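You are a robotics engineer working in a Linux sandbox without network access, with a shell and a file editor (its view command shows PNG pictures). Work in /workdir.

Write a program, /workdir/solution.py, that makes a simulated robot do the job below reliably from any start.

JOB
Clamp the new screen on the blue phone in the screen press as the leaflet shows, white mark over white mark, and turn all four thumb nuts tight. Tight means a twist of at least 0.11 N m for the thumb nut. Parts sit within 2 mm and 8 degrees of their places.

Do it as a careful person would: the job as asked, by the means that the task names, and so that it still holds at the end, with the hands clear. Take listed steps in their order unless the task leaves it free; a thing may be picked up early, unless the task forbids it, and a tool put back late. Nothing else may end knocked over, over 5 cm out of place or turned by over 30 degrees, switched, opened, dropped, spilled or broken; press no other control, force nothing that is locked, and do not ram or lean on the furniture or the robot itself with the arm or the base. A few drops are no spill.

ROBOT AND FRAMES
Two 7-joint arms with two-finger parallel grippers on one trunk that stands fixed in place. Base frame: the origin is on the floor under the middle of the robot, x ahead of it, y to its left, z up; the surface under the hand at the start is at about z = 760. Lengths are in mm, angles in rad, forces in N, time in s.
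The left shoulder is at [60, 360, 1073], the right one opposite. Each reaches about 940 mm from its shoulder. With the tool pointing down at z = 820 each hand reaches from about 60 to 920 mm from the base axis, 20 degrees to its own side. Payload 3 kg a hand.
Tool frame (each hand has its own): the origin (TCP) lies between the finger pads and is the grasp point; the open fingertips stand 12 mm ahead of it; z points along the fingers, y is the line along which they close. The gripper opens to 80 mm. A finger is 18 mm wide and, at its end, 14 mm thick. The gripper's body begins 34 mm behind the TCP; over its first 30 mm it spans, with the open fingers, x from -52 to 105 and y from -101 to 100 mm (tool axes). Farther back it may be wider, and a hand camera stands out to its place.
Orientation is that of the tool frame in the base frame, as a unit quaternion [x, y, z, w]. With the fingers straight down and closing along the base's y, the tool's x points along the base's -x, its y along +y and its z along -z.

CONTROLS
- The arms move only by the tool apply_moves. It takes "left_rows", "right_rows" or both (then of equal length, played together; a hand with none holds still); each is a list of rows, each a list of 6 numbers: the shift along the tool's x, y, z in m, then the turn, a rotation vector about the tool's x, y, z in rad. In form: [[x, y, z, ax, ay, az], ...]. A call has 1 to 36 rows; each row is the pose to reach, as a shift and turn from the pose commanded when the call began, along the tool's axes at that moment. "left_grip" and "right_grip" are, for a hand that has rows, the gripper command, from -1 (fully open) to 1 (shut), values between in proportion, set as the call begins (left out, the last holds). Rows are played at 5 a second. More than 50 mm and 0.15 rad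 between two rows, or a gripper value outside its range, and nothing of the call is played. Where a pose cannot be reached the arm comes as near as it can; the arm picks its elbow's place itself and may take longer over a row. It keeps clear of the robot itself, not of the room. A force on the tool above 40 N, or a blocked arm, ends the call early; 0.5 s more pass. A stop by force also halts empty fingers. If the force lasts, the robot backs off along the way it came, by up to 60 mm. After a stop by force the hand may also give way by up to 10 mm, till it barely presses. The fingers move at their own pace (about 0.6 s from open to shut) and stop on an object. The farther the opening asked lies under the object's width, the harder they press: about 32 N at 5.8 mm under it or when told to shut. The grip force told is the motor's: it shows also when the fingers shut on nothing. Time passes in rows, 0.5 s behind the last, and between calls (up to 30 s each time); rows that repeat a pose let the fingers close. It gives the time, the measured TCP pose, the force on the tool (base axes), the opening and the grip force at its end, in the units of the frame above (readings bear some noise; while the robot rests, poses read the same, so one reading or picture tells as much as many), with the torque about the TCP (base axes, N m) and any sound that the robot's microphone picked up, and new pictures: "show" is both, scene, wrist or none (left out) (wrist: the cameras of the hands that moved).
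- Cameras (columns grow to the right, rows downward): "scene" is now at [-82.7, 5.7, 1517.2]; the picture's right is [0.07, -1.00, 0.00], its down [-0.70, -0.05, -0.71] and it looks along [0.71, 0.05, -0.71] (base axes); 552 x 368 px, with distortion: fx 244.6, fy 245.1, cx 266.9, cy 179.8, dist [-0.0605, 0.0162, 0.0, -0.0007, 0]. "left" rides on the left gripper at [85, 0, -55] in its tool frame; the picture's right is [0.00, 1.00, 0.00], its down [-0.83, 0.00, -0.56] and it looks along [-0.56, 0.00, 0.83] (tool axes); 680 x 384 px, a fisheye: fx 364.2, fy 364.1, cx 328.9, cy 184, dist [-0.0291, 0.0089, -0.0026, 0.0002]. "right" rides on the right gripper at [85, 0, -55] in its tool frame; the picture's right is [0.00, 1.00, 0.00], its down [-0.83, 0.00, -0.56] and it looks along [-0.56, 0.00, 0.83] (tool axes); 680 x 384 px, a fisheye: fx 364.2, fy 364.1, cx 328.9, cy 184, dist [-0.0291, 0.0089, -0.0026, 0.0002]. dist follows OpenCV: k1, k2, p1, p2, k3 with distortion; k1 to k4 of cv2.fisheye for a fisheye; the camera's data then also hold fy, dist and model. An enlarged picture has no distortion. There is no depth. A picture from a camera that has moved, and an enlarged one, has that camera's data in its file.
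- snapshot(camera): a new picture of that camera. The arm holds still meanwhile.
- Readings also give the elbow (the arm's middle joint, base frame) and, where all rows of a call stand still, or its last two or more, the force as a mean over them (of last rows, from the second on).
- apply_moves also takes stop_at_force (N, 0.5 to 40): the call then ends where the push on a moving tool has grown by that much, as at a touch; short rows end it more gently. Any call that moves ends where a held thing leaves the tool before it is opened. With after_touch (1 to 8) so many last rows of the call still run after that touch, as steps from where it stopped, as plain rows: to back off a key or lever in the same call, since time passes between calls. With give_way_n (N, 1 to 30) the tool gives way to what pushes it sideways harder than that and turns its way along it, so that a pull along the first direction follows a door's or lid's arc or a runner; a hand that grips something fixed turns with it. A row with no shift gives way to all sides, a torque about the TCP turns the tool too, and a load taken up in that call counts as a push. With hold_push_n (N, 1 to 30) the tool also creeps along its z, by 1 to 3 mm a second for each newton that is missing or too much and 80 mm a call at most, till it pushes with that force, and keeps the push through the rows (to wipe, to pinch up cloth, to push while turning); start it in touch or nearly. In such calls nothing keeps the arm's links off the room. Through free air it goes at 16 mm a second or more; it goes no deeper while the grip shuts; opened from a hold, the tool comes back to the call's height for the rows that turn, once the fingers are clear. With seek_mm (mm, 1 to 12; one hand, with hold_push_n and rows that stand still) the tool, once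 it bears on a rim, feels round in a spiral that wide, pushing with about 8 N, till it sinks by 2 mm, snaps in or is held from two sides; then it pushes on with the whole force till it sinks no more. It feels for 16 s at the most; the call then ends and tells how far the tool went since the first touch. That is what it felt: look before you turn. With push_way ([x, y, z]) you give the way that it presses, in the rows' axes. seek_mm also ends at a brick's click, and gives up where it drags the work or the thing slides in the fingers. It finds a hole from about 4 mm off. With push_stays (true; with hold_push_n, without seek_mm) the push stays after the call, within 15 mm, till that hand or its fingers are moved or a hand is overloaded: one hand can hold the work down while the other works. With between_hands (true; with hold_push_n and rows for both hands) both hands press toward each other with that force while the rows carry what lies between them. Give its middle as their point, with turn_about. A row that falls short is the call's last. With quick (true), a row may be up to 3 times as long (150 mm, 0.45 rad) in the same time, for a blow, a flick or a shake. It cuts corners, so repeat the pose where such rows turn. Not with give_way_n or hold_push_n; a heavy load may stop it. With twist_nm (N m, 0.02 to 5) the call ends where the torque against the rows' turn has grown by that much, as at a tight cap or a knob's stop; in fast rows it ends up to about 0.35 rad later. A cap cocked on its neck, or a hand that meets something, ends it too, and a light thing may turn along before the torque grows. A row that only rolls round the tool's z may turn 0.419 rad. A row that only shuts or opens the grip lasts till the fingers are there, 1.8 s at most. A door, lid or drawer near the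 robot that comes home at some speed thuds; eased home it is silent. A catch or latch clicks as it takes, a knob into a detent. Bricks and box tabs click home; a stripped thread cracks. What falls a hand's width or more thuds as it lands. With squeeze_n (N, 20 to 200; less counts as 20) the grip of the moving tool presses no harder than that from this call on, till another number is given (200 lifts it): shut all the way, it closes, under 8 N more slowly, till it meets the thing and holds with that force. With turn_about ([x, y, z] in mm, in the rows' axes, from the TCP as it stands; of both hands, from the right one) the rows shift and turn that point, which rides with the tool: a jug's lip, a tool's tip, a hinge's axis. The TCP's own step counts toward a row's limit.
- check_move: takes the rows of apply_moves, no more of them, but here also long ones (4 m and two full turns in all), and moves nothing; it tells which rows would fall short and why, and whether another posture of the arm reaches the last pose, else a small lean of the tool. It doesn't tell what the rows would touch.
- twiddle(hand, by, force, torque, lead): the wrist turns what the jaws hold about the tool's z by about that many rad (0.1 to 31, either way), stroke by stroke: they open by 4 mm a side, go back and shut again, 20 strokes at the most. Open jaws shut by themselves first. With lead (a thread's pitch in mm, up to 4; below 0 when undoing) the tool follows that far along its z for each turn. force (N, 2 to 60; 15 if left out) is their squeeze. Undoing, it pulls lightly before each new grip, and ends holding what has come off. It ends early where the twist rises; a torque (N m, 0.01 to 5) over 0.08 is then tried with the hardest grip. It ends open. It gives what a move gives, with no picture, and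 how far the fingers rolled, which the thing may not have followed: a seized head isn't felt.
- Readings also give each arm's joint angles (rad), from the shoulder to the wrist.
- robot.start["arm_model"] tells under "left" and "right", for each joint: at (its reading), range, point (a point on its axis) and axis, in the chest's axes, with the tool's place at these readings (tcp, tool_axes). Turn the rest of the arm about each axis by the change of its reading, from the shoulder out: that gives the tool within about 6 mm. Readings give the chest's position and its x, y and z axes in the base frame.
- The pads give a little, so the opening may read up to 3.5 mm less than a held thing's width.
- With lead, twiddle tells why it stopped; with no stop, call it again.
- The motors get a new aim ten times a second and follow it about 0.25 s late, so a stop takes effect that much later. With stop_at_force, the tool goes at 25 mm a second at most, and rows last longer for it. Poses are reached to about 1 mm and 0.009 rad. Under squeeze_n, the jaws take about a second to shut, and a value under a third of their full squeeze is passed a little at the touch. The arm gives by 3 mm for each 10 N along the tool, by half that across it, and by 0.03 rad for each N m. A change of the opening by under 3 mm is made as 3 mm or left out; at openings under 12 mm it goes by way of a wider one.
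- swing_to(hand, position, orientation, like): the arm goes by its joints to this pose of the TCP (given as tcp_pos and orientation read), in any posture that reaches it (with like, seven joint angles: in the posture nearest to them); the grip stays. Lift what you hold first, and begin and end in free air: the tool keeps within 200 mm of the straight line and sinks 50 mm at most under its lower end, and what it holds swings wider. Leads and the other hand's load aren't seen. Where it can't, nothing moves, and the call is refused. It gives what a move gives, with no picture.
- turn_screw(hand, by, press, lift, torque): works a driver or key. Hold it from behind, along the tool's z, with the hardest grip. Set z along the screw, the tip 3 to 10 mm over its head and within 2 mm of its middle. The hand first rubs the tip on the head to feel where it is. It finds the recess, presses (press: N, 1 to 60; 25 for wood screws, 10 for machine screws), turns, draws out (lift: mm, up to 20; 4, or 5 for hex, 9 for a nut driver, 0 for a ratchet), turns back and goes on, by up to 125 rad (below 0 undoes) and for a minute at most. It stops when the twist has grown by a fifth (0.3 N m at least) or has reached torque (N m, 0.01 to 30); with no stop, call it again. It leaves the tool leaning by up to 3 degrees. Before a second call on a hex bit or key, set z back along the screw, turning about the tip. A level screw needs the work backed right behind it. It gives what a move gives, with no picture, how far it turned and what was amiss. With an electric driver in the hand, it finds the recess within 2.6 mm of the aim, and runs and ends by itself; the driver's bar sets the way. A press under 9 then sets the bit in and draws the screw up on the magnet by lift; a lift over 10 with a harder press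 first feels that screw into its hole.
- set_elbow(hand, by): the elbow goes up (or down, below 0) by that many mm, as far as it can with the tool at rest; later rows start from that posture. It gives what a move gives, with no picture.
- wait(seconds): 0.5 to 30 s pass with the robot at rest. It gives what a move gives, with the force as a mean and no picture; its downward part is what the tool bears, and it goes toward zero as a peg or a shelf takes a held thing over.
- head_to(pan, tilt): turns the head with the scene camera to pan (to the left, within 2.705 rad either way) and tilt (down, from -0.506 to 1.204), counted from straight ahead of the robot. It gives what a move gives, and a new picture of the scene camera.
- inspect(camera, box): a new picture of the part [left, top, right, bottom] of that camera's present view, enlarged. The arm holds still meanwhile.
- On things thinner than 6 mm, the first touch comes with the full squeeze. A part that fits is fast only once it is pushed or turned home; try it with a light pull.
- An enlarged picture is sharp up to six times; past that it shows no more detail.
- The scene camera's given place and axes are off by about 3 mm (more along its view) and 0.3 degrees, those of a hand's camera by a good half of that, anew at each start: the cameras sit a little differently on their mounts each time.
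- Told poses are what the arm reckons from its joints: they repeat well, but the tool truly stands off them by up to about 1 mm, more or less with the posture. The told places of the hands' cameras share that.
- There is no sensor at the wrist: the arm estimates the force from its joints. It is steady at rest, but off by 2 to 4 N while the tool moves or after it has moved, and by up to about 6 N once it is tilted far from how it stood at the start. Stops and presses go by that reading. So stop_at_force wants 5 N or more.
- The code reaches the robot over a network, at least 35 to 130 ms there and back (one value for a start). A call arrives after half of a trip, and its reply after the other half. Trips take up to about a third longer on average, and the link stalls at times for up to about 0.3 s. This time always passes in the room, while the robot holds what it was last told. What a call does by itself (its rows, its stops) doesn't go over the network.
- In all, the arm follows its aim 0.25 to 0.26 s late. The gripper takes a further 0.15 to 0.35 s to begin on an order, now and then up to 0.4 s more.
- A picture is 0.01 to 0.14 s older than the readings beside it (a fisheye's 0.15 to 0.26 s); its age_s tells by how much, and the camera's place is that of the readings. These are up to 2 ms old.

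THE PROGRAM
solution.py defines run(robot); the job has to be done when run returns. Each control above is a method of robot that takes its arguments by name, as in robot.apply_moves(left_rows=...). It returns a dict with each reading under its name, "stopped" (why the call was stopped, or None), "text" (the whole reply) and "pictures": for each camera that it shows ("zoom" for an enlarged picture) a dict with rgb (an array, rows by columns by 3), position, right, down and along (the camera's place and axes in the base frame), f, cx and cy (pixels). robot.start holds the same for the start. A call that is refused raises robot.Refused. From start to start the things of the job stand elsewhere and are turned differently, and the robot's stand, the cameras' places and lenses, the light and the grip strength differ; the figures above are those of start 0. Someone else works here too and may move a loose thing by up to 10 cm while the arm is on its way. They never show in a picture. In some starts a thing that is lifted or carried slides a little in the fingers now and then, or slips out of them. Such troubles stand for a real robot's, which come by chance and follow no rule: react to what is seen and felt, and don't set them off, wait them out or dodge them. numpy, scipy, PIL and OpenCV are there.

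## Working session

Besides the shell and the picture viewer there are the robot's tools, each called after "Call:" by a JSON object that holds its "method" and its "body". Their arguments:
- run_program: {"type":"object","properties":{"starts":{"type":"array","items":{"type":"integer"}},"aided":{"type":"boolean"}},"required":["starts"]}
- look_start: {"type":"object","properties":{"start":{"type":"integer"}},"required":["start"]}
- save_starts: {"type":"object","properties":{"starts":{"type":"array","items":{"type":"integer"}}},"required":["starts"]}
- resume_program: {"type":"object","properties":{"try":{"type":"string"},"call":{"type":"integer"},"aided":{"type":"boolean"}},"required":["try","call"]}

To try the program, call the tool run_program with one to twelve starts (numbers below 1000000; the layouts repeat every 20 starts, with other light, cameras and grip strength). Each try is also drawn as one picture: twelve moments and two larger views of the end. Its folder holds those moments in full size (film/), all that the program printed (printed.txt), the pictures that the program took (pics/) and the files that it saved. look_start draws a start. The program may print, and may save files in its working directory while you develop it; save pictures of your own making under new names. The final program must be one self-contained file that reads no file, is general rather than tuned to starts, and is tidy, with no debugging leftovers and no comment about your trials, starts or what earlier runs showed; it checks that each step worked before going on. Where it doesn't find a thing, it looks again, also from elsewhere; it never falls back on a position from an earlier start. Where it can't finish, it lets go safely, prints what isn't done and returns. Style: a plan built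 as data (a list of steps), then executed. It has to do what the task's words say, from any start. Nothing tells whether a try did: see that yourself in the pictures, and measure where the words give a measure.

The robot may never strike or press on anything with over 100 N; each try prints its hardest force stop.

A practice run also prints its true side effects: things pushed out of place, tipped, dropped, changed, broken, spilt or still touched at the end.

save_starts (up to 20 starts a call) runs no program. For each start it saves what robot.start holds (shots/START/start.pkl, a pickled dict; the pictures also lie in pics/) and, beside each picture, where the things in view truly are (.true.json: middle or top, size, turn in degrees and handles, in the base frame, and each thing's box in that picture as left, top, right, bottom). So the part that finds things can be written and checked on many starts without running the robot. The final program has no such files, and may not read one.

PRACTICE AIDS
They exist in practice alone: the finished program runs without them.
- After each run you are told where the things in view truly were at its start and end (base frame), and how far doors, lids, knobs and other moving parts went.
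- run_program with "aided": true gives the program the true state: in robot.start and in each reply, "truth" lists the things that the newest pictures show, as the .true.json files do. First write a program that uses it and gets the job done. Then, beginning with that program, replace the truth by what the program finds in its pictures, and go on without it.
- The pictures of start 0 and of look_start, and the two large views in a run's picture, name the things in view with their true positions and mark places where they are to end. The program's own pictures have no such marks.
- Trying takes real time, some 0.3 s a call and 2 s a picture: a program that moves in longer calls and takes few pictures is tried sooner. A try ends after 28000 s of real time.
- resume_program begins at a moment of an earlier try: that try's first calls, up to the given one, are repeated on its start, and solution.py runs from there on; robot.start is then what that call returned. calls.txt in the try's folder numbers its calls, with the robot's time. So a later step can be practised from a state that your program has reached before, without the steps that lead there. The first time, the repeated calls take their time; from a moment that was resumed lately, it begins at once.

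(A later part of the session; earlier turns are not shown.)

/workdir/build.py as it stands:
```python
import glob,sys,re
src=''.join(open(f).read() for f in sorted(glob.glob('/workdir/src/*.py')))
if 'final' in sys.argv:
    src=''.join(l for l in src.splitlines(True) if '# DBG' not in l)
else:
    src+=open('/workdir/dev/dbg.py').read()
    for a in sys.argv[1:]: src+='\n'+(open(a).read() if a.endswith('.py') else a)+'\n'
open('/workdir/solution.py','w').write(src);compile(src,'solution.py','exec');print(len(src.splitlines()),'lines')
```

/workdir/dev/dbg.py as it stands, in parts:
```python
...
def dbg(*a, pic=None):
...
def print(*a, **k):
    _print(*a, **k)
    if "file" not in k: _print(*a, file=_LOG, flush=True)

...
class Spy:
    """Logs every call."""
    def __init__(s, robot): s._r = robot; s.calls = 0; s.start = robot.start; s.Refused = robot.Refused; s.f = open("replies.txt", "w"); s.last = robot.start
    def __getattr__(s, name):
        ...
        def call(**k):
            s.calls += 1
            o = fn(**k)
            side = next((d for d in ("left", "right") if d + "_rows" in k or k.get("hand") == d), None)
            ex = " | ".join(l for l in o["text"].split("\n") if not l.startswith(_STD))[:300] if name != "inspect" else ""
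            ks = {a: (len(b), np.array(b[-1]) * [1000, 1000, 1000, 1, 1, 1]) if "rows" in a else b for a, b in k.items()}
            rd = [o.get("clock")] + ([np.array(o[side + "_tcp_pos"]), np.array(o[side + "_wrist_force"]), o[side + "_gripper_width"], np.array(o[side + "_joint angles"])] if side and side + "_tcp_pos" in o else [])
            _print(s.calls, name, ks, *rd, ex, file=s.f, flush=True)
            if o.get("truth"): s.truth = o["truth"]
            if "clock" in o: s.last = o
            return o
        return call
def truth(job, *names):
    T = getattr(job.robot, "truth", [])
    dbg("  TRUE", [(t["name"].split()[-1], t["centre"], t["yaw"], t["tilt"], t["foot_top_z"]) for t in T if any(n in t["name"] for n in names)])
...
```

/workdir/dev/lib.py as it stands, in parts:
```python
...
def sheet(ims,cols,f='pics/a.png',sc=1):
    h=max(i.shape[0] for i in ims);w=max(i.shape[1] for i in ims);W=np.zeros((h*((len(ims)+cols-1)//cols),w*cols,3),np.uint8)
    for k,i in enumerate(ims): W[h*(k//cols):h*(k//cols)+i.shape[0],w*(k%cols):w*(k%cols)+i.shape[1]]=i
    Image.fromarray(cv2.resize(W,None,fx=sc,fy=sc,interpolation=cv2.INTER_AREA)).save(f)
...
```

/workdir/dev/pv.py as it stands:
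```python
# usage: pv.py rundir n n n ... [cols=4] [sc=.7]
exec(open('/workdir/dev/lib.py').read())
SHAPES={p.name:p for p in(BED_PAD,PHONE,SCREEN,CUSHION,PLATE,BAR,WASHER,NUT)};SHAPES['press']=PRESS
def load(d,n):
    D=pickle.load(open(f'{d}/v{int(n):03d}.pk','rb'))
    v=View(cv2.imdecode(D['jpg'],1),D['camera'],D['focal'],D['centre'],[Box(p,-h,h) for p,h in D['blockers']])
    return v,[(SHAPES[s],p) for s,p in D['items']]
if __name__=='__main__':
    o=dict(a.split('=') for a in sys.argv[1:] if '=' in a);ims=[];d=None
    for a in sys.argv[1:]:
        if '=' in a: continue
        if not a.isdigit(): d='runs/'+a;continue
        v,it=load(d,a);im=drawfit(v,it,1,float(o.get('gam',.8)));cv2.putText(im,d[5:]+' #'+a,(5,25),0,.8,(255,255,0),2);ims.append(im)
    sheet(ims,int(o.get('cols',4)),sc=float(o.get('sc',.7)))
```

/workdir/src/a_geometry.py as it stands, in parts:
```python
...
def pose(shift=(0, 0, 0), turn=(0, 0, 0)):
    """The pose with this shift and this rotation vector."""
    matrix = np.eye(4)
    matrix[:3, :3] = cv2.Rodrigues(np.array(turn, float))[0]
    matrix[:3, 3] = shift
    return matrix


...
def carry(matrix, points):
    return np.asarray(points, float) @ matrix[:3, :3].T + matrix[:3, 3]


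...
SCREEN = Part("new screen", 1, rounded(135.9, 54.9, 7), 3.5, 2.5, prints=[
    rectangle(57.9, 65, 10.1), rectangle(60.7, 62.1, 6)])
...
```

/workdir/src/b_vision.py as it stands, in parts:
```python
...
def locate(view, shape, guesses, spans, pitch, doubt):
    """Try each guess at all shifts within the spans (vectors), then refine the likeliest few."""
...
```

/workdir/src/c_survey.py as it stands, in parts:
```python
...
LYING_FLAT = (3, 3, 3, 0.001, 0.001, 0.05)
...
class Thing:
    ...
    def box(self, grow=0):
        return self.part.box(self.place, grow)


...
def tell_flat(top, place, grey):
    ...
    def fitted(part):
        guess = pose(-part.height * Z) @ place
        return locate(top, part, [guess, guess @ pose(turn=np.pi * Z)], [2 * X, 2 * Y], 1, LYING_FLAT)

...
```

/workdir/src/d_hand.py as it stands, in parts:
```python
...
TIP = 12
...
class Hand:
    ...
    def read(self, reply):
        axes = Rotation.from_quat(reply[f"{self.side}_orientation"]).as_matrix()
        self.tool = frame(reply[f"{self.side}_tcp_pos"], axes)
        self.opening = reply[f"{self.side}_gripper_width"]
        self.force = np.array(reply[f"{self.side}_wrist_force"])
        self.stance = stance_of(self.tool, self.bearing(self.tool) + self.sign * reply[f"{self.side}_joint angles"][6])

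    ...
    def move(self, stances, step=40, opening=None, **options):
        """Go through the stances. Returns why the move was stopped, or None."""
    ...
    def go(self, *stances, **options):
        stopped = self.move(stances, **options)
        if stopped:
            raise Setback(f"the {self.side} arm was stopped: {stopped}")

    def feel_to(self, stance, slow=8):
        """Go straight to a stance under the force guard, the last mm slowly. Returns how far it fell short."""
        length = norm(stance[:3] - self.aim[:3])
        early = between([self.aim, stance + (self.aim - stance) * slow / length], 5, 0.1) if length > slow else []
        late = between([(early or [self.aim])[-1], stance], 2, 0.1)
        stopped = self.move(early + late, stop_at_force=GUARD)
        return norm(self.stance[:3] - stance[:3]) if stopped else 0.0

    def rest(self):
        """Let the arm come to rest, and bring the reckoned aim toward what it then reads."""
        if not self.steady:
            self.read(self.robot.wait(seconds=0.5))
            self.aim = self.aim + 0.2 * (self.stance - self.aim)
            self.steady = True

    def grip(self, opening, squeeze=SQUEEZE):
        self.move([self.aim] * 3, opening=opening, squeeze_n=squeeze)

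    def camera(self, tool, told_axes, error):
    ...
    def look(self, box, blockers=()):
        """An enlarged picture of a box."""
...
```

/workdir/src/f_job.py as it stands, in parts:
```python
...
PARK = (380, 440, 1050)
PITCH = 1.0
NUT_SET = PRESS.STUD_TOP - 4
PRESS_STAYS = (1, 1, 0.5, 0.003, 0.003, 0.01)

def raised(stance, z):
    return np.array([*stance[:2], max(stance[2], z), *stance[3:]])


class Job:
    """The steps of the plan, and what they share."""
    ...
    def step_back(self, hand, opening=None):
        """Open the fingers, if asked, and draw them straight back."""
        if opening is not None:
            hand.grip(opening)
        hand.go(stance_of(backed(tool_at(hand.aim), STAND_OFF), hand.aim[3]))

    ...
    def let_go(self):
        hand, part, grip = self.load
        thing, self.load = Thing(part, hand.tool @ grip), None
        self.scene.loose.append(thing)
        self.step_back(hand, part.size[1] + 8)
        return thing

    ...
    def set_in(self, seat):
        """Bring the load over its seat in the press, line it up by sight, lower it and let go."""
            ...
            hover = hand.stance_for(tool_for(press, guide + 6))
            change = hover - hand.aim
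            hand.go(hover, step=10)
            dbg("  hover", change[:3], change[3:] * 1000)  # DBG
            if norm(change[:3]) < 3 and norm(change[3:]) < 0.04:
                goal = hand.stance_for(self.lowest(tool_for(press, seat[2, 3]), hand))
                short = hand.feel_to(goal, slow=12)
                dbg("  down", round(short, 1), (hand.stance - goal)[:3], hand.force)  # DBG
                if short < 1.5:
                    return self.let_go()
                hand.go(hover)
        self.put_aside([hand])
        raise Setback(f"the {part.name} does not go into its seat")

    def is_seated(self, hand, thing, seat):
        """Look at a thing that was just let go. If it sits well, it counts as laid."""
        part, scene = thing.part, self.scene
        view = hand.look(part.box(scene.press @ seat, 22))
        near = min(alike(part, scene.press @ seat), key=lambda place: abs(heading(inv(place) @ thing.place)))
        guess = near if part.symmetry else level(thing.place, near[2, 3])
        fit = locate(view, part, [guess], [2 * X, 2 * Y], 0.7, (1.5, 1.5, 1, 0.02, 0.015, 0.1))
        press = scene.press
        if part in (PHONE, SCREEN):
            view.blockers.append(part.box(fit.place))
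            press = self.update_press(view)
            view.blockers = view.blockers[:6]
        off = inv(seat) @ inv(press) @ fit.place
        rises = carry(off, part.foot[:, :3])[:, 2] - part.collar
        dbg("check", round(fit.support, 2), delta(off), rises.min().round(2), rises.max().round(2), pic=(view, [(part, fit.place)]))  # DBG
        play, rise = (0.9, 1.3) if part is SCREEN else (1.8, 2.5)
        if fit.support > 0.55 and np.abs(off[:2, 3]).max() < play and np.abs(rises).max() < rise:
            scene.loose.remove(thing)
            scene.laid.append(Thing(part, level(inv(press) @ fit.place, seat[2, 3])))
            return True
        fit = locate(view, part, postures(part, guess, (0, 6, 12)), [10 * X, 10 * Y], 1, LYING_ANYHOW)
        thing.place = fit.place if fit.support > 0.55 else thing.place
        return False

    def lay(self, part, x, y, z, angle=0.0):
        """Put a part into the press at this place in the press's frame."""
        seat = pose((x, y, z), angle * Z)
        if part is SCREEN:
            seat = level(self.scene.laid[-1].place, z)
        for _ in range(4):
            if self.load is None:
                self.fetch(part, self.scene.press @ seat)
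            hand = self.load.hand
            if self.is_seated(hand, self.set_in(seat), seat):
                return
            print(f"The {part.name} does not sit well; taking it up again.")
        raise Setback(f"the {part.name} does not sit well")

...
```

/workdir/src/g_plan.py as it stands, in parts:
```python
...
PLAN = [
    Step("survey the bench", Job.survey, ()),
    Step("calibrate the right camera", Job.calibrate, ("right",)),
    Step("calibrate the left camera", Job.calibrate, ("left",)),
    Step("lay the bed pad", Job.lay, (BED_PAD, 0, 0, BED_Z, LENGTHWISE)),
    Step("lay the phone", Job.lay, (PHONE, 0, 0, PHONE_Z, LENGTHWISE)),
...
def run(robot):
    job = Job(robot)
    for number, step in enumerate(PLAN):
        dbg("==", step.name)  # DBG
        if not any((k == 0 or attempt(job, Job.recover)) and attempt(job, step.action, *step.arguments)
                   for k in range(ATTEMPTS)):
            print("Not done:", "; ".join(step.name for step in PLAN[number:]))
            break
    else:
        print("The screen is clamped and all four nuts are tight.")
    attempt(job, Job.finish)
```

```bash
cd /workdir && ls runs | tail -30; ls runs/015_start22 | head -50; cat runs/015_start22/log.txt; cat dev/lib.py; cat dev/x1.py; cat shots/0/pics/*scene*.true.json | head -c 3500
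```

```text
002_start1
003_start2
004_start2
005_start2
006_start2
007_start2
008_start2
009_start2
010_start2
011_start0
011_start5
011_start6
011_start7
012_start6
013_start6
014_start20
014_start21
014_start22
014_start23
014_start24
014_start25
014_start26
014_start27
014_start28
014_start29
015_start20
015_start22
015_start27
016_start22
calls.txt
film
film.png
log.txt
pics
printed.txt
solution.py
v001.pk
v002.pk
v003.pk
v004.pk
v005.pk
v006.pk
v007.pk
v008.pk
v009.pk
v010.pk
v011.pk
v012.pk
v013.pk
v014.pk
v015.pk
v016.pk
v017.pk
v018.pk
v019.pk
v020.pk
v021.pk
v022.pk
v023.pk
v024.pk
v025.pk
v026.pk
v027.pk
v028.pk
== survey the bench 
survey 0.91 0.84 ['plate', 'n pad', 'd pad', 'creen', 'creen', 'p bar', 'p bar', 'b nut', 'b nut', 'b nut', 'b nut', 'asher', 'asher', 'asher', 'asher'] 
== calibrate the right camera 
calibrate right 0.89 [-1.96  1.13  1.9 ] [-1.05 -0.98 -0.56] [567.14  -9.66 766.  ] h -0.1 t 0.2 
touch 0.9 [-0.8 -1.2  0.9] 
calibrate right 0.89 [-1.96  1.13  1.9 ] [-1.05 -0.98 -0.56] [567.14  -9.66 766.  ] h -0.1 t 0.2 
== calibrate the left camera 
calibrate left 0.93 [ 0.33 -0.36  1.6 ] [-0.02 -3.14  1.24] [567.17 -10.34 766.  ] h -0.1 t 0.1 
== lay the bed pad 
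look1 red bed pad left 0.91 [590.88 184.92 773.45] h -90.1 t 0.4 #1
look2 0.94 [590.99 185.1  773.42] h -90.1 t 0.5 #2
grasp [589.83 185.15 785.06  -1.57  -0.    -0.1 ] 68.6 hold [-0.   -1.08 11.65  0.    0.09 -0.  ] room 5.8 
gripped 58.0 [ 1.9 -0.3  1. ] 
  load 0.98 [-0.54 -0.12  0.25] [-1.3  0.1 -0.1] | 0.98 [-0.54 -0.11  0.26] [-1.3  0.1 -0.1] #3
  press 0.85 [567.04  -9.54 765.7 ] h -0.2 t 0.2 #4
  hover [-0.33  0.04 -0.57] [  0.56   2.2  -21.58] 
  down 0.0 [-0.44 -0.39  0.29] [ 1.   1.9 -0.2] 
check 0.93 [-0.54  0.08  0.56] [  -0.1   -0.2 -179.9] 0.45 0.67 #5
== lay the phone 
Setback: no blue phone is in sight and in reach.
survey 0.92 0.85 ['plate', 'n pad', 'phone', 'creen', 'p bar', 'p bar', 'b nut', 'b nut', 'b nut', 'b nut', 'asher', 'asher', 'asher', 'asher'] 
look1 blue phone left 0.89 [505.09 184.7  767.03] h 89.9 t 0.2 #6
look2 0.87 [505.38 184.6  766.6 ] h 89.9 t 0.6 #7
grasp [505.26 184.68 779.8   -1.57  -0.01  -0.01] 68.8 hold [-0.    0.   13.2  -3.14  0.   -0.  ] room 6.9 
gripped 58.8 [-0.5 -0.5  2.4] 
  load 0.9 [0.64 0.19 0.39] [ 0.4 -0.2 -0.1] | 0.9 [0.65 0.19 0.4 ] [ 0.4 -0.2 -0.1] #8
  press 0.89 [566.93  -9.76 765.73] h -0.2 t 0.2 #9
  hover [ 0.01 -1.02 -0.62] [ 0.81  0.63 -5.68] 
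  down 0.0 [-0.17 -0.35  1.45] [0.7 0.5 3.3] 
  press 0.78 [567.14 -10.02 765.79] h -0.2 t 0.0 #10
check 0.97 [-0.32  0.2   1.08] [-0.1  0.   0.1] 0.99 1.17 #11
== lay the screen, mark over mark 
look1 new screen left 0.89 [419.24 185.11 773.69] h 89.7 t 0.5 #12
look2 0.9 [419.06 184.99 773.24] h 89.9 t 0.4 #13
grasp [419.14 185.01 786.44  -1.57  -0.     0.01] 64.9 hold [ 0.   -0.   13.2  -3.14  0.    0.  ] room 12.0 
gripped 54.2 [-0.3 -2.4  2.7] 
  load 0.95 [0.15 0.05 0.11] [ 0.5  0.1 -0. ] | 0.95 [0.16 0.05 0.12] [ 0.5  0.1 -0. ] #14
  press 0.9 [566.93  -9.6  765.72] h -0.2 t 0.2 #15
  hover [ 0.01 -0.2  -0.4 ] [ 0.43  5.75 -8.68] 
  down 0.6 [-0.07 -0.26  0.53] [1.  1.1 3.4] 
  press 0.83 [567.37 -10.08 765.89] h -0.1 t 0.1 #16
check 0.75 [0.19 0.73 1.87] [ 0.2 -1.1 -0.4] 0.46 3.28 #17
The new screen does not sit well; taking it up again.
look1 new screen left 0.87 [567.49 -10.97 793.42] h 89.7 t 2.5 #18
look2 0.66 [565.91 -10.05 796.92] h 89.9 t 6.5 #19
grasp [564.41 -10.   810.04  -1.57  -0.    -0.11] 64.9 hold [ 0.    0.   13.2  -3.14 -0.    0.  ] room 12.0 
Setback: the left arm was stopped: the arm fell short.
survey 0.83 0.84 ['creen', 'plate', 'n pad', 'p bar', 'p bar', 'b nut', 'b nut', 'b nut', 'b nut', 'asher', 'asher', 'asher', 'asher'] 
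look1 new screen right 0.77 [573.53  -9.93 793.3 ] h 90.2 t 2.3 #20
look2 0.69 [573.41  -9.87 793.32] h 90.4 t 2.1 #21
grasp [573.12 -10.26 806.51   1.58   0.03  -0.02] 64.9 hold [ 0.  -0.  13.2  0.  -0.  -0. ] room 12.0 
Setback: the fingers missed the new screen.
survey 0.84 0.87 ['creen', 'plate', 'n pad', 'p bar', 'p bar', 'b nut', 'b nut', 'b nut', 'b nut', 'asher', 'asher', 'asher', 'asher'] 
look1 new screen right 0.89 [572.26 -10.75 795.62] h 90.0 t 3.0 #22
look2 0.59 [573.47 -11.71 793.4 ] h 91.1 t 3.4 #23
Setback: the new screen has moved.
survey 0.84 0.8 ['creen', 'plate', 'n pad', 'p bar', 'p bar', 'b nut', 'b nut', 'b nut', 'b nut', 'asher', 'asher', 'asher', 'asher'] 
look1 new screen left 0.89 [574.28 -11.92 792.25] h 90.3 t 4.3 #24
look2 0.73 [574.18 -11.87 793.47] h 90.2 t 4.4 #25
grasp [573.24 -11.5  806.63  -1.57  -0.03  -0.07] 64.9 hold [-0.   -0.   13.2  -3.14 -0.    0.  ] room 12.0 
Setback: the fingers missed the new screen.
survey 0.83 0.87 ['creen', 'plate', 'n pad', 'p bar', 'p bar', 'b nut', 'b nut', 'b nut', 'b nut', 'asher', 'asher', 'asher', 'asher'] 
look1 new screen right 0.89 [572.54 -11.52 796.61] h 90.3 t 3.3 #26
look2 0.82 [572.54 -12.44 796.68] h 90.2 t 3.4 #27
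grasp [573.31 -12.54 809.86   1.58   0.01   0.06] 64.9 hold [ 0.   0.  13.2  0.   0.   0. ] room 12.0 
gripped 56.8 [ 3.8  0.4 -2.1] 
  load 0.31 [-4.25 -0.24 -0.01] [-0.4 -0.1  0.2] | 0.42 [-1.72 -0.69 -8.26] [ 6.3 -8.9  0.2] #28
Setback: the new screen is not to be seen in the fingers.
Not done: lay the screen, mark over mark
import pickle,glob,time,sys
from PIL import Image
exec(''.join(open(f).read() for f in sorted(glob.glob('/workdir/src/*.py'))))
np.set_printoptions(precision=2,suppress=True,linewidth=200)
def pview(p): return View(p['rgb'],frame(p['position'],np.c_[p['right'],p['down'],p['along']]),p['f'],(p['cx'],p['cy']))
def drawfit(v,items,sc=1,gam=1):
    im=cv2.resize((255*(v.rgb/255.)**gam).astype(np.uint8),None,fx=sc,fy=sc,interpolation=cv2.INTER_CUBIC)
    for shape,place in items:
        pts,at,n=v.outline(shape,place)
        if len(at)==0: continue
        o,s=v.probe(at,n,1.4);ok=(abs(o)<max(1.2,.25*v.scale(place)))&(s>.5)
        for p,k in zip(at,ok): cv2.circle(im,(int(round(((p[0]+.5)*sc-.5)*16)),int(round(((p[1]+.5)*sc-.5)*16))),14,(0,255,0) if k else (255,0,255),-1,cv2.LINE_AA,4)
    return im
def sheet(ims,cols,f='pics/a.png',sc=1):
    h=max(i.shape[0] for i in ims);w=max(i.shape[1] for i in ims);W=np.zeros((h*((len(ims)+cols-1)//cols),w*cols,3),np.uint8)
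    for k,i in enumerate(ims): W[h*(k//cols):h*(k//cols)+i.shape[0],w*(k%cols):w*(k%cols)+i.shape[1]]=i
    Image.fromarray(cv2.resize(W,None,fx=sc,fy=sc,interpolation=cv2.INTER_AREA)).save(f)
def show(T): return f'{T[:3,3]} h {np.degrees(heading(T)):.1f} tilt {np.degrees(slope(T)):.1f}'
def run(robot):
    robot=Spy(robot)
    o=robot.wait(seconds=.5);s=robot.snapshot(camera='left');robot.start=dict(o,pictures=s['pictures'])
    h=Hand(robot,'left');print(h.stance)
    print(h.feel_to(np.array([564.41,-10,810.04,-1.57,0,-0.11])),h.stance)
    h.grip(0);print(h.stance,h.opening)
    print(h.move([stance_of(backed(tool_at(h.aim),50),h.aim[3])]),h.stance)
{"time_s": 0.0, "things": [{"name": "bed pad", "centre": [741.0, 235.0, 775.0], "size": [140.0, 59.0, 5.0], "yaw": -90.0, "tilt": 0, "foot_top_z": [773.0, 778.0], "box": [215, 160, 246, 171]}, {"name": "screenless phone", "centre": [655.0, 235.0, 771.0], "size": [140.0, 59.0, 9.0], "yaw": -90.0, "tilt": 0, "foot_top_z": [766.0, 775.0], "box": [210, 174, 244, 186]}, {"name": "new screen", "centre": [569.0, 235.0, 775.0], "size": [136.0, 55.0, 4.0], "yaw": -90.0, "tilt": 0, "foot_top_z": [773.0, 776.0], "box": [206, 188, 240, 200]}, {"name": "cushion pad", "centre": [741.0, -155.0, 775.0], "size": [140.0, 59.0, 5.0], "yaw": -90.0, "tilt": 0, "foot_top_z": [773.0, 778.0], "box": [301, 164, 333, 174]}, {"name": "press plate", "centre": [655.0, -155.0, 770.0], "size": [140.0, 59.0, 8.0], "yaw": -90.0, "tilt": 0, "foot_top_z": [766.0, 774.0], "box": [301, 178, 336, 190]}, {"name": "clamp bar", "centre": [687.0, 375.0, 770.0], "size": [18.0, 108.0, 10.0], "yaw": -84.0, "tilt": 20, "foot_top_z": [760.0, 779.0], "box": [194, 164, 202, 182]}, {"name": "clamp bar", "centre": [714.0, -294.0, 771.0], "size": [18.0, 108.0, 10.0], "yaw":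 -39.0, "tilt": 7, "foot_top_z": [760.0, 781.0], "box": [337, 168, 361, 184]}, {"name": "thick washer", "centre": [529.0, -115.0, 769.0], "size": [18.0, 18.0, 6.0], "yaw": -17.0, "tilt": 0, "foot_top_z": [766.0, 772.0]}, {"name": "thick washer", "centre": [606.0, -9.0, 769.0], "size": [18.0, 18.0, 6.0], "yaw": 14.0, "tilt": 0, "foot_top_z": [766.0, 772.0]}, {"name": "thick washer", "centre": [581.0, -103.0, 769.0], "size": [18.0, 18.0, 6.0], "yaw": 162.0, "tilt": 0, "foot_top_z": [766.0, 772.0]}, {"name": "thick washer", "centre": [524.0, 123.0, 769.0], "size": [18.0, 18.0, 6.0], "yaw": -81.0, "tilt": 0, "foot_top_z": [766.0, 772.0]}, {"name": "thumb nut", "centre": [510.0, 232.0, 768.0], "size": [26.0, 26.0, 14.0], "yaw": 8.0, "tilt": 7, "foot_top_z": [759.0, 777.0], "box": [217, 202, 224, 209]}, {"name": "thumb nut", "centre": [510.0, 306.0, 768.0], "size": [26.0, 26.0, 14.0], "yaw": -180.0, "tilt": 7, "foot_top_z": [759.0, 776.0], "box": [199, 201, 206, 208]}, {"name": "thumb nut", "centre": [589.0, -165.0, 773.0], "size": [26.0, 26.0, 14.0], "yaw": 59.0, "tilt": 0, "foot_top_z": [766.0, 780.0], "box": [319, 191, 325, 198]}, {"name": "thumb nut", "centre": [533.0, -62.0, 773.0], "size": [26.0, 26.0, 14.0], "yaw": 36.0, "tilt": 0, "foot_top_z": [766.0, 780.0], "box": [293, 201, 301, 207]}, {"name": "job board", "centre": [655.0, 40.0, 766.0], "size": [660.0, 270.0, 13.0], "yaw": -90.0, "tilt": 0, "foot_top_z": [760.0, 773.0], "box": [188, 159, 355, 212]}]}
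```

View /workdir/start0/pics/000_scene.png

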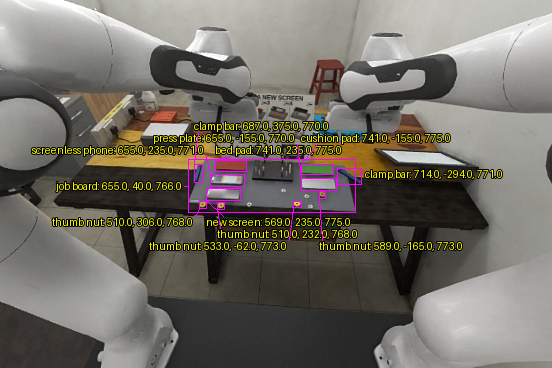

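```bash
cd /workdir && python3 - <<'EOF'
import re
def sub(f,a,b,n=1):
    s=open(f).read(); assert s.count(a)>=1,(f,a); open(f,'w').write(s.replace(a,b) if n==0 else s.replace(a,b,n))
sub('src/g_plan.py','''    job = Job(robot)
    for number, step in enumerate(PLAN):
        dbg("==", step.name)  # DBG
''','''    robot = Spy(robot)  # DBG
    job = Job(robot)
    job = resumed(robot) or job  # DBG
    for number, step in enumerate(PLAN):
        if number < FIRST: continue  # DBG
        dbg("==", number, step.name, save_state(job, number))  # DBG
''')
sub('src/d_hand.py','''        self.move([self.aim] * 3, opening=opening, squeeze_n=squeeze)
''','''        """Open or shut the fingers and wait till they stand."""
        self.move([self.aim] * 2, opening=opening, squeeze_n=squeeze)
        for _ in range(4):
            before, self.steady = self.opening, False
            self.rest()
            if abs(self.opening - before) < 0.6:
                break
''')
sub('src/c_survey.py','''        return locate(top, part, [guess, guess @ pose(turn=np.pi * Z)], [2 * X, 2 * Y], 1, LYING_FLAT)''',
'''        turns = [half + nudge for half in (0, np.pi) for nudge in (-0.03, 0, 0.03)]
        return locate(top, part, [guess @ pose(turn=turn * Z) for turn in turns], [4 * X, 4 * Y], 1, LYING_FLAT)''')
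sub('src/f_job.py','''                if short < 1.5:
                    return self.let_go()''','''                if short < 2.5:
                    return self.let_go()''')
sub('src/f_job.py','''    def is_seated(self''','''    def rub_in(self, hand, place):
        """Work the screen into the phone's recess with a light rub of the shut fingertips."""
        top = hand.aim.copy()
        top[:3], top[4:] = carry(place, (SCREEN.height + TIP) * Z), 0
        hand.go(raised(top, top[2] + 20), opening=0)
        hand.grip(0)
        hand.feel_to(top)
        strokes = [(0, 0), (1, 0), (-1, 0), (0, 0), (0, 1), (0, -1), (1, -1), (1, 1), (-1, 1), (-1, -1), (0, 0)]
        path = [np.array([*top[:3] + place[:3, :3] @ (RUB * x, RUB * y, -RUB), *top[3:]]) for x, y in strokes]
        dbg("  rub from", (hand.stance - top)[:3], hand.force, truth(self, "screen"))  # DBG
        hand.move([stance for stance in path for _ in range(3)])
        dbg("  rub to", (hand.stance - top)[:3], hand.force)  # DBG
        self.step_back(hand)

    def is_seated(self''')
sub('src/f_job.py','''            if self.is_seated(hand, self.set_in(seat), seat):
''','''            thing = self.set_in(seat)
            if part is SCREEN:
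                hand.look(part.box(thing.place, 22))  # DBG
                self.rub_in(hand, self.scene.press @ seat)
            if self.is_seated(hand, thing, seat):
''')
sub('src/f_job.py','''        play, rise = (0.9, 1.3) if part is SCREEN else (1.8, 2.5)
        if fit.support > 0.55 and np.abs(off[:2, 3]).max() < play and np.abs(rises).max() < rise:
''','''        dbg("      ", truth(self, part.name.split()[-1], near=scene.press))  # DBG
        if fit.support > 0.55 and np.abs(off[:2, 3]).max() < 1.8 and np.abs(rises).max() < 3.5:
''')
sub('src/f_job.py','PITCH = 1.0\n','PITCH = 1.0\nRUB = 2.0\n')
s=open('dev/dbg.py').read()
i=s.index('def truth(job'); 
s=s[:i]+'''def truth(job, *names, near=None):
    T = getattr(job.robot, "_truth", [])
    near = job.scene.press if near is None else near
    return "TRUE " + "; ".join(f'{t["name"].split()[-1]} {t["centre"]} {t["yaw"]} {t["tilt"]} {t["foot_top_z"]}' for t in T if any(n in t["name"] for n in names) and norm(np.subtract(t["centre"][:2], near[:2, 3])) < 75) if T else ""
def save_state(job, number):
    r = job.robot
    for o in (job, *job.hands.values()): o.robot = None
    for h in job.hands.values(): h.lens = dict(h.lens, rgb=np.empty(h.lens["rgb"].shape[:2] + (0,)))
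    class P(pickle.Pickler):
        def persistent_id(s, o): return o.name if isinstance(o, Part) else ("class", o.__name__) if isinstance(o, type) and o.__name__ in ("Job", "Hand", "Scene", "Thing", "Box", "Load") else None
    with open(f"state{number:02d}.pk", "wb") as f: P(f).dump(job)
    for o in (job, *job.hands.values()): o.robot = r
    return f"call {r.calls} clock {r.last.get('clock')}"
def load_state(robot, path):
    class U(pickle.Unpickler):
        def persistent_load(s, i): return globals()[i[1]] if isinstance(i, tuple) else next(p for p in globals().values() if isinstance(p, Part) and p.name == i)
    job = U(open(path, "rb")).load()
    for o in (job, *job.hands.values()): o.robot = robot
    return job
FIRST, RESUME = 0, None
def resumed(robot):
    return load_state(robot, f"/workdir/runs/{RESUME}/state{FIRST:02d}.pk") if RESUME else None
_Job = Job.__init__
def _init(self, robot):
    if not RESUME: _Job(self, robot)
Job.__init__ = _init
'''
s=s.replace('s.truth = o["truth"]','s._truth = o["truth"]').replace('s._r = robot; s.calls = 0;','s._r = robot; s._truth = []; s.calls = 0;')
open('dev/dbg.py','w').write(s)
EOF
python3 build.py
```

```text
1407 lines
```

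Call:
{"method": "run_program", "body": {"starts": [22,27], "aided": true}}

```text
start 22: the program ran to its end; ended at 310 s after 222 calls; force stops 0; side effects: none; picture: runs/017_start22/film.png
truly, at the start (base frame, mm): bed pad middle [591.0, 185.0, 775.0], turned -90.0 degrees; screenless phone middle [505.0, 185.0, 771.0], turned -90.0 degrees; new screen middle [419.0, 185.0, 775.0], turned -90.0 degrees; cushion pad middle [591.0, -205.0, 775.0], turned -90.0 degrees; press plate middle [505.0, -205.0, 770.0], turned -90.0 degrees; clamp bar middle [525.0, 292.0, 771.0], turned -90.0 degrees; clamp bar middle [584.0, -331.0, 771.0], turned 57.0 degrees; thick washer middle [363.0, -53.0, 766.0], turned 112.0 degrees; thick washer middle [366.0, 15.0, 767.0], turned -110.0 degrees; thick washer middle [440.0, 302.0, 769.0], turned 166.0 degrees; thick washer middle [441.0, -128.0, 769.0], turned 171.0 degrees; thumb nut middle [410.0, -86.0, 773.0], turned 1.0 degrees; thumb nut middle [462.0, -41.0, 773.0], turned 113.0 degrees; thumb nut middle [378.0, -173.0, 773.0], turned 147.0 degrees; thumb nut middle [500.0, -305.0, 773.0], turned 2.0 degrees; suction cup middle [750.0, 290.0, 781.0], turned 90.0 degrees
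truly, at the end (base frame, mm): bed pad middle [579.0, -11.0, 784.0], turned -91.0 degrees; screenless phone middle [591.0, -11.0, 804.0], turned -90.0 degrees; new screen middle [575.0, -11.0, 803.0], turned -90.0 degrees; cushion pad middle [592.0, -205.0, 775.0], turned -90.0 degrees; press plate middle [506.0, -205.0, 770.0], turned -90.0 degrees; clamp bar middle [526.0, 292.0, 771.0], turned -90.0 degrees; clamp bar middle [585.0, -331.0, 771.0], turned 57.0 degrees; thick washer middle [363.0, -53.0, 766.0], turned 111.0 degrees; thick washer middle [367.0, 15.0, 767.0], turned -110.0 degrees; thick washer middle [441.0, 302.0, 769.0], turned 165.0 degrees; thick washer middle [442.0, -128.0, 769.0], turned 171.0 degrees; thumb nut middle [411.0, -86.0, 773.0], turned 0.0 degrees; thumb nut middle [463.0, -41.0, 773.0], turned 113.0 degrees; thumb nut middle [379.0, -173.0, 773.0], turned 147.0 degrees; thumb nut middle [501.0, -305.0, 773.0], turned 2.0 degrees; picture frame strut middle [575.0, -676.0, 798.0], turned to 0.0 degrees (shut -88.0, open 0.0)
truly, parts that move: picture frame strut turns from -88 (shut) to 0 (open) degrees: 0 at the start, 0 to 0 on the way, 0 at the end
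The new screen does not sit well; taking it up again.
Setback: the fingers missed the new screen.
Setback: the new screen has moved.
Setback: the right arm was stopped: the arm fell short.
Setback: the left arm was stopped: the arm fell short.
Setback: the new screen is not to be seen in the fingers.
Not done: lay the screen, mark over mark; lay the cushion pad; lay the press plate; lay the right bar; lay the left bar; lay the far left washer; lay the near right washer; lay the far right washer; lay the near left washer; set the far left nut on its stud; run the far left nut down; set the near right nut on its stud; run the near right nut down; set the far right nut on its stud; run the far right nut down; set the near left nut on its stud; run the near left nut down; turn the far left nut to 0.06 N m; turn the near right nut to 0.06 N m; turn the far right nut to 0.06 N m; turn the near left nut to 0.06 N m; turn the far left nut to 0.16 N m; turn the near right nut to 0.16 N m; turn the far right nut to 0.16 N m; turn the near left nut to 0.16 N m; turn the far left nut to 0.16 N m; turn the near right nut to 0.16 N m; turn the far right nut to 0.16 N m; turn the near left nut to 0.16 N m

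start 27: the program ran to its end; ended at 247 s after 181 calls; force stops 0; side effects: none; picture: runs/017_start27/film.png
truly, at the start (base frame, mm): bed pad middle [591.0, 335.0, 775.0], turned -90.0 degrees; screenless phone middle [505.0, 335.0, 771.0], turned -90.0 degrees; new screen middle [419.0, 335.0, 775.0], turned -90.0 degrees; cushion pad middle [591.0, -55.0, 775.0], turned -90.0 degrees; press plate middle [405.0, 75.0, 770.0], turned 132.0 degrees; clamp bar middle [525.0, 442.0, 771.0], turned -90.0 degrees; clamp bar middle [604.0, -186.0, 771.0], turned 63.0 degrees; thick washer middle [446.0, -31.0, 769.0], turned -26.0 degrees; thick washer middle [413.0, 213.0, 769.0], turned -96.0 degrees; thick washer middle [396.0, -52.0, 769.0], turned 61.0 degrees; thick washer middle [359.0, 263.0, 763.0], turned 120.0 degrees; thumb nut middle [509.0, 482.0, 768.0], turned -107.0 degrees; thumb nut middle [432.0, 450.0, 773.0], turned 68.0 degrees; thumb nut middle [364.0, 215.0, 770.0], turned 131.0 degrees; thumb nut middle [416.0, -129.0, 773.0], turned -72.0 degrees; screen press middle [567.0, 140.0, 801.0], turned -90.0 degrees
truly, at the end (base frame, mm): bed pad middle [578.0, 139.0, 784.0], turned -90.0 degrees; screenless phone middle [578.0, 139.0, 792.0], turned -90.0 degrees; new screen middle [580.0, 139.0, 797.0], turned -90.0 degrees; cushion pad middle [591.0, -55.0, 775.0], turned -90.0 degrees; press plate middle [405.0, 75.0, 770.0], turned 132.0 degrees; clamp bar middle [525.0, 442.0, 771.0], turned -90.0 degrees; clamp bar middle [604.0, -186.0, 771.0], turned 63.0 degrees; thick washer middle [446.0, -31.0, 769.0], turned -26.0 degrees; thick washer middle [413.0, 213.0, 769.0], turned -96.0 degrees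; thick washer middle [396.0, -52.0, 769.0], turned 61.0 degrees; thick washer middle [359.0, 263.0, 763.0], turned 120.0 degrees; thumb nut middle [508.0, 481.0, 768.0], turned -108.0 degrees; thumb nut middle [432.0, 450.0, 773.0], turned 68.0 degrees; thumb nut middle [363.0, 215.0, 770.0], turned 134.0 degrees; thumb nut middle [416.0, -129.0, 773.0], turned -72.0 degrees; picture frame strut middle [575.0, -526.0, 798.0], turned to 0.0 degrees (shut -88.0, open 0.0)
truly, parts that move: picture frame strut turns from -88 (shut) to 0 (open) degrees: 0 at the start, 0 to 0 on the way, 0 at the end
The new screen does not sit well; taking it up again.
Setback: the fingers missed the new screen.
Setback: the new screen is not to be seen in the fingers.
Setback: no new screen is in sight and in reach.
Setback: no new screen is in sight and in reach.
Setback: no new screen is in sight and in reach.
Not done: lay the screen, mark over mark; lay the cushion pad; lay the press plate; lay the right bar; lay the left bar; lay the far left washer; lay the near right washer; lay the far right washer; lay the near left washer; set the far left nut on its stud; run the far left nut down; set the near right nut on its stud; run the near right nut down; set the far right nut on its stud; run the far right nut down; set the near left nut on its stud; run the near left nut down; turn the far left nut to 0.06 N m; turn the near right nut to 0.06 N m; turn the far right nut to 0.06 N m; turn the near left nut to 0.06 N m; turn the far left nut to 0.16 N m; turn the near right nut to 0.16 N m; turn the far right nut to 0.16 N m; turn the near left nut to 0.16 N m; turn the far left nut to 0.16 N m; turn the near right nut to 0.16 N m; turn the far right nut to 0.16 N m; turn the near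 left nut to 0.16 N m
```

```bash
cd /workdir; for s in 22 27; do grep -A16 "== 5" runs/017_start$s/log.txt | cut -c1-200; done; grep -n "" runs/017_start22/replies.txt | sed -n '95,135p' | cut -c1-260
```

```text
== 5 lay the screen, mark over mark call 82 clock 113.6 
look1 new screen left 0.88 [419.41 184.89 773.33] h 89.8 t 0.8 #12
look2 0.96 [419.2  184.84 773.2 ] h 90.0 t 0.1 #13
grasp [419.21 184.87 786.4   -1.57  -0.     0.  ] 64.9 hold [ 0.    0.   13.2  -3.14 -0.   -0.  ] room 12.0 
gripped 54.2 [0.5 0.8 0.6] 
  load 0.94 [ 0.35 -0.05  0.33] [-1.8  0.1 -0.1] | 0.94 [ 0.36 -0.04  0.35] [-1.9  0.1 -0.1] #14
  press 0.91 [567.27  -9.48 765.76] h -0.0 t 0.1 #15
  hover [ 0.4  -0.4  -0.57] [ 1.8   5.02 31.07] 
  down 0.0 [-0.38 -0.89  0.27] [ 1.2  0.4 -0.3] 
  rub from [ 0.15 -0.42  1.7 ] [ 1.  -0.1  1.6] TRUE phone [567.0, -10.0, 792.0] -90.0 0 [787.0, 796.0]; screen [567.0, -9.0, 797.0] -90.0 1 [794.0, 800.0]; press [567.0, -10.0, 801.0] -90.0 0 [766.0,
  rub to [ 1.35 -1.12  1.4 ] [ 0.3 -1.2  6.4] 
  press 0.81 [567.32  -9.92 765.9 ] h -0.0 t 0.1 #16
check 0.77 [ 0.57 -0.33  2.86] [-1.  -0.4  0.1] 1.96 3.75 #17
       TRUE phone [567.0, -10.0, 792.0] -90.0 0 [787.0, 796.0]; screen [567.0, -9.0, 797.0] -90.0 1 [794.0, 800.0]; press [567.0, -10.0, 801.0] -90.0 0 [766.0, 836.0] 
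The new screen does not sit well; taking it up again.
look1 new screen left 0.86 [567.55  -9.16 795.15] h 89.6 t 1.0 #18
look2 0.74 [567.37  -8.66 797.12] h 89.7 t 2.4 #19
== 5 lay the screen, mark over mark call 82 clock 116.2 
look1 new screen left 0.89 [419.42 335.12 773.98] h 89.8 t 0.4 #12
look2 0.89 [418.93 335.01 773.02] h 90.1 t 0.3 #13
grasp [418.98 335.05 786.21  -1.57  -0.     0.  ] 64.9 hold [ 0.    0.   13.2  -3.14 -0.    0.  ] room 12.0 
gripped 54.4 [ 0.1 -3.3 -0.1] 
  load 0.89 [ 0.28 -0.31  0.64] [-1.5  0.  -0. ] | 0.9 [ 0.33 -0.29  0.72] [-1.6 -0.   0. ] #14
  press 0.85 [566.91 140.8  765.78] h 0.0 t 0.2 #15
  hover [-0.14 -0.4  -0.9 ] [-0.79  3.02 27.08] 
  down 0.0 [-0.03  0.78  0.27] [-1.8 -2.1 -0.3] 
  rub from [ 0.71 -0.28  1.5 ] [-1.8 -2.   4.7] TRUE phone [567.0, 141.0, 792.0] -90.0 0 [787.0, 796.0]; screen [568.0, 142.0, 797.0] -90.0 1 [794.0, 800.0]; press [567.0, 140.0, 801.0] -90.0 0 [766.0
  rub to [ 1.91 -1.68  1.2 ] [-1.6 -0.4  8.2] 
  press 0.79 [567.13 140.41 765.72] h 0.0 t 0.1 #16
check 0.8 [ 0.05 -0.41  3.  ] [-1.  -0.5  0.1] 2.01 3.98 #17
       TRUE phone [568.0, 140.0, 792.0] -90.0 0 [787.0, 796.0]; screen [568.0, 140.0, 797.0] -90.0 1 [794.0, 800.0]; press [567.0, 140.0, 801.0] -90.0 0 [766.0, 836.0] 
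The new screen does not sit well; taking it up again.
look1 new screen left 0.87 [567.41 140.54 797.5 ] h 90.1 t 0.8 #18
look2 0.64 [567.01 140.89 797.57] h 89.8 t 4.6 #19
95:95 apply_moves {'left_rows': (2, array([  0.,  -0., -50.,  -0.,   0.,  -0.]))} 127.5 [419.2 185.2 836.6] [ 1.1 -0.1  1.2] 54.2 [-0.2   0.11  0.62  2.72 -0.19  0.33 -0.99] 
96:96 apply_moves {'left_rows': (10, array([-194.14,  148.18,  -22.52,   -0.  ,    0.  ,    0.01]))} 130.2 [567.   -9.2 859. ] [ 1.2 -0.5  1.7] 54.2 [ 0.09  0.61  0.57  1.9  -0.47  0.76 -0.65] 
97:97 apply_moves {'left_rows': (7, array([ 0.02, -0.03, 31.  ,  0.  ,  0.  , -0.  ])), 'stop_at_force': 6} 132.1 [567.3  -9.4 828.1] [-0.5 -0.7  1.3] 54.2 [ 0.12  0.67  0.54  1.89 -0.5   0.72 -0.63] 
98:98 wait {'seconds': 0.5} 133.2 
99:99 inspect {'camera': 'left', 'box': [123, 29, 532, 384]} None 
100:100 inspect {'camera': 'left', 'box': [35, 0, 621, 384]} None 
101:101 apply_moves {'left_rows': (1, array([-0.4 ,  0.41,  0.57,  0.03,  0.  , -0.  ]))} 134.3 [567.6 -10.2 828.1] [0.7 1.9 0.3] 54.2 [ 0.11  0.68  0.55  1.87 -0.48  0.76 -0.65] 
102:102 apply_moves {'left_rows': (8, array([-0.02,  0.58, 18.49,  0.  , -0.  ,  0.  ])), 'stop_at_force': 6} 136.5 [567.4 -10.6 809.5] [ 1.2  0.4 -0.3] 54.2 [ 0.13  0.72  0.53  1.86 -0.5   0.73 -0.64] 
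103:103 apply_moves {'left_rows': (2, array([ 0., -0.,  0., -0., -0.,  0.])), 'squeeze_n': 20, 'left_grip': -0.5725} 137.9 [567.6  -9.5 809.6] [0.  2.5 0.5] 63.2 [ 0.13  0.72  0.53  1.86 -0.5   0.73 -0.64] 
104:104 wait {'seconds': 0.5} 139.0 
105:105 apply_moves {'left_rows': (2, array([ -0.,  -0., -50.,  -0.,  -0.,  -0.]))} 139.9 [569.3  -9.9 859.1] [1.6 2.  0.6] 63.2 [ 0.09  0.63  0.58  1.87 -0.44  0.81 -0.68] 
106:106 wait {'seconds': 0.5} 140.9 
107:107 inspect {'camera': 'left', 'box': [139, 0, 516, 359]} None 
108:108 apply_moves {'left_rows': (1, array([ 0.85, -0.87, 29.77, -0.03, -0.  ,  0.  ])), 'left_grip': 1.0} 142.4 [567.5  -9.6 829.6] [-0.4 -0.4  2.2] 0.0 [ 0.12  0.67  0.53  1.89 -0.5   0.72 -0.63] 
109:109 apply_moves {'left_rows': (2, array([-0.,  0.,  0.,  0.,  0.,  0.])), 'squeeze_n': 20, 'left_grip': 1.0} 143.4 [567.6  -9.6 829.6] [-0.4 -0.4  2.2] 0.0 [ 0.12  0.67  0.53  1.89 -0.5   0.72 -0.63] 
110:110 wait {'seconds': 0.5} 144.4 
111:111 apply_moves {'left_rows': (8, array([ 0.12, -0.02, 20.02, -0.  , -0.  , -0.  ])), 'stop_at_force': 6} 146.7 [567.6  -9.4 811.2] [ 1.  -0.1  1.6] 0.0 [ 0.14  0.7   0.51  1.88 -0.52  0.69 -0.62] stopped in row 8 (left hand): the force on the tool changed
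112:112 apply_moves {'left_rows': (33, array([ 0.41, -0.15,  3.7 , -0.  , -0.  , -0.  ]))} 153.9 [568.8 -10.1 810.9] [ 0.3 -1.2  6.4] 0.0 [ 0.14  0.7   0.51  1.88 -0.52  0.69 -0.62] 
113:113 apply_moves {'left_rows': (2, array([ -0.,   0., -50.,   0.,   0.,   0.]))} 154.8 [567.   -8.2 857.4] [ 0.5 -0.5  1. ] 0.0 [ 0.1   0.61  0.56  1.9  -0.46  0.76 -0.66] 
114:114 wait {'seconds': 0.5} 155.9 
115:115 inspect {'camera': 'left', 'box': [143, 0, 517, 356]} None 
116:116 apply_moves {'left_rows': (2, array([ -0.01, -54.93, -32.48,  -0.  ,  -0.  ,  -0.  ])), 'left_grip': -0.6225} 157.3 [512.4  -7.8 889.8] [1.7 0.7 0.7] 65.4 [ 0.07  0.44  0.63  2.09 -0.38  0.73 -0.62] 
117:117 wait {'seconds': 0.5} 158.3 
118:118 inspect {'camera': 'left', 'box': [302, 0, 646, 345]} None 
119:119 check_move {'left_rows': (2, array([-0.78, 54.99, 81.56, -0.01,  0.01,  0.01]))} None every row is in reach
120:120 apply_moves {'left_rows': (2, array([-1.32, 54.34, 31.56, -0.01,  0.01,  0.01])), 'left_grip': -0.6225} 160.3 [567.   -9.6 858.2] [0.8 0.4 2.5] 65.4 [ 0.12  0.6   0.55  1.9  -0.47  0.76 -0.64] 
121:121 wait {'seconds': 0.5} 161.3 
122:122 inspect {'camera': 'left', 'box': [190, 0, 468, 333]} None 
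123:123 check_move {'left_rows': (2, array([ 0.37, -0.51, 48.01, -0.02,  0.01, -0.  ]))} None every row is in reach
124:124 apply_moves {'left_rows': (1, array([-0.01, -1.43,  8.02, -0.02,  0.01, -0.  ])), 'left_grip': -0.6225} 162.3 [565.2  -9.5 850.3] [-0.5 -0.1  1.7] 65.4 [ 0.14  0.6   0.52  1.92 -0.5   0.72 -0.61] 
125:125 apply_moves {'left_rows': (12, array([ 0.,  0., 40., -0., -0.,  0.])), 'stop_at_force': 6} 165.2 [567.   -8.8 810.5] [0.2 0.4 0.7] 65.4 [ 0.17  0.68  0.48  1.9  -0.55  0.67 -0.58] 
126:126 apply_moves {'left_rows': (2, array([ 0.,  0., -0., -0., -0.,  0.])), 'squeeze_n': 20, 'left_grip': 1.0} 167.4 [567.7  -8.7 811.3] [0.  0.5 4.4] 0.0 [ 0.17  0.68  0.48  1.9  -0.55  0.67 -0.59] 
127:127 wait {'seconds': 0.5} 168.4 
128:128 apply_moves {'left_rows': (2, array([ 0.,  0.,  0., -0.,  0.,  0.])), 'squeeze_n': 20, 'left_grip': -0.6225} 169.9 [566.5  -8.7 810.3] [0.  1.  0.4] 65.0 [ 0.17  0.68  0.47  1.9  -0.55  0.67 -0.58] 
129:129 wait {'seconds': 0.5} 171.0 
130:130 apply_moves {'left_rows': (2, array([  0.,   0., -50.,   0.,  -0.,   0.]))} 171.9 [565.3  -9.8 860.4] [ 0.7 -0.1  0.6] 65.0 [ 0.14  0.58  0.53  1.92 -0.48  0.74 -0.62] 
131:131 apply_moves {'left_rows': (14, array([ 452.56, -181.31, -186.91,    0.05,    0.01,   -1.58]))} 175.3 [ 379.9  440.  1049.4] [ 1.3 -1.  -0.1] 65.0 [-0.47 -0.69  0.21  2.75  0.16  1.07 -0.39] 
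132:132 head_to {'pan': 0, 'tilt': 0.9} 176.3 
133:133 inspect {'camera': 'scene', 'box': [306, 172, 435, 250]} None 
134:134 inspect {'camera': 'scene', 'box': [195, 172, 319, 250]} None 
135:135 inspect {'camera': 'scene', 'box': [80, 172, 212, 250]} None 
```

```bash
cd /workdir && ls runs/017_start22/pics | head -40 | tr '\n' ' '; python3 - <<'EOF'
exec(open('/workdir/dev/pv.py').read().split("if __name__")[0])
ims=[]
for d in ('017_start22','017_start27'):
    for n in (11,17):
        v,it=load('runs/'+d,n);ims.append((255*(v.rgb/255.)**.7).astype(np.uint8))
sheet(ims,2,sc=1)
print([i.shape for i in ims])
EOF
```

```text
000_left.json 000_left.png 000_right.json 000_right.png 000_scene.json 000_scene.png 003_scene.json 003_scene.png 004_zoom.json 004_zoom.png 005_zoom.json 005_zoom.png 006_zoom.json 006_zoom.png 007_zoom.json 007_zoom.png 008_zoom.json 008_zoom.png 009_zoom.json 009_zoom.png 013_zoom.json 013_zoom.png 017_zoom.json 017_zoom.png 020_zoom.json 020_zoom.png 031_zoom.json 031_zoom.png 035_zoom.json 035_zoom.png 039_zoom.json 039_zoom.png 042_zoom.json 042_zoom.png 047_zoom.json 047_zoom.png 059_zoom.json 059_zoom.png 060_zoom.json 060_zoom.png [(680, 680, 3), (680, 680, 3), (680, 680, 3), (680, 680, 3)]
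```

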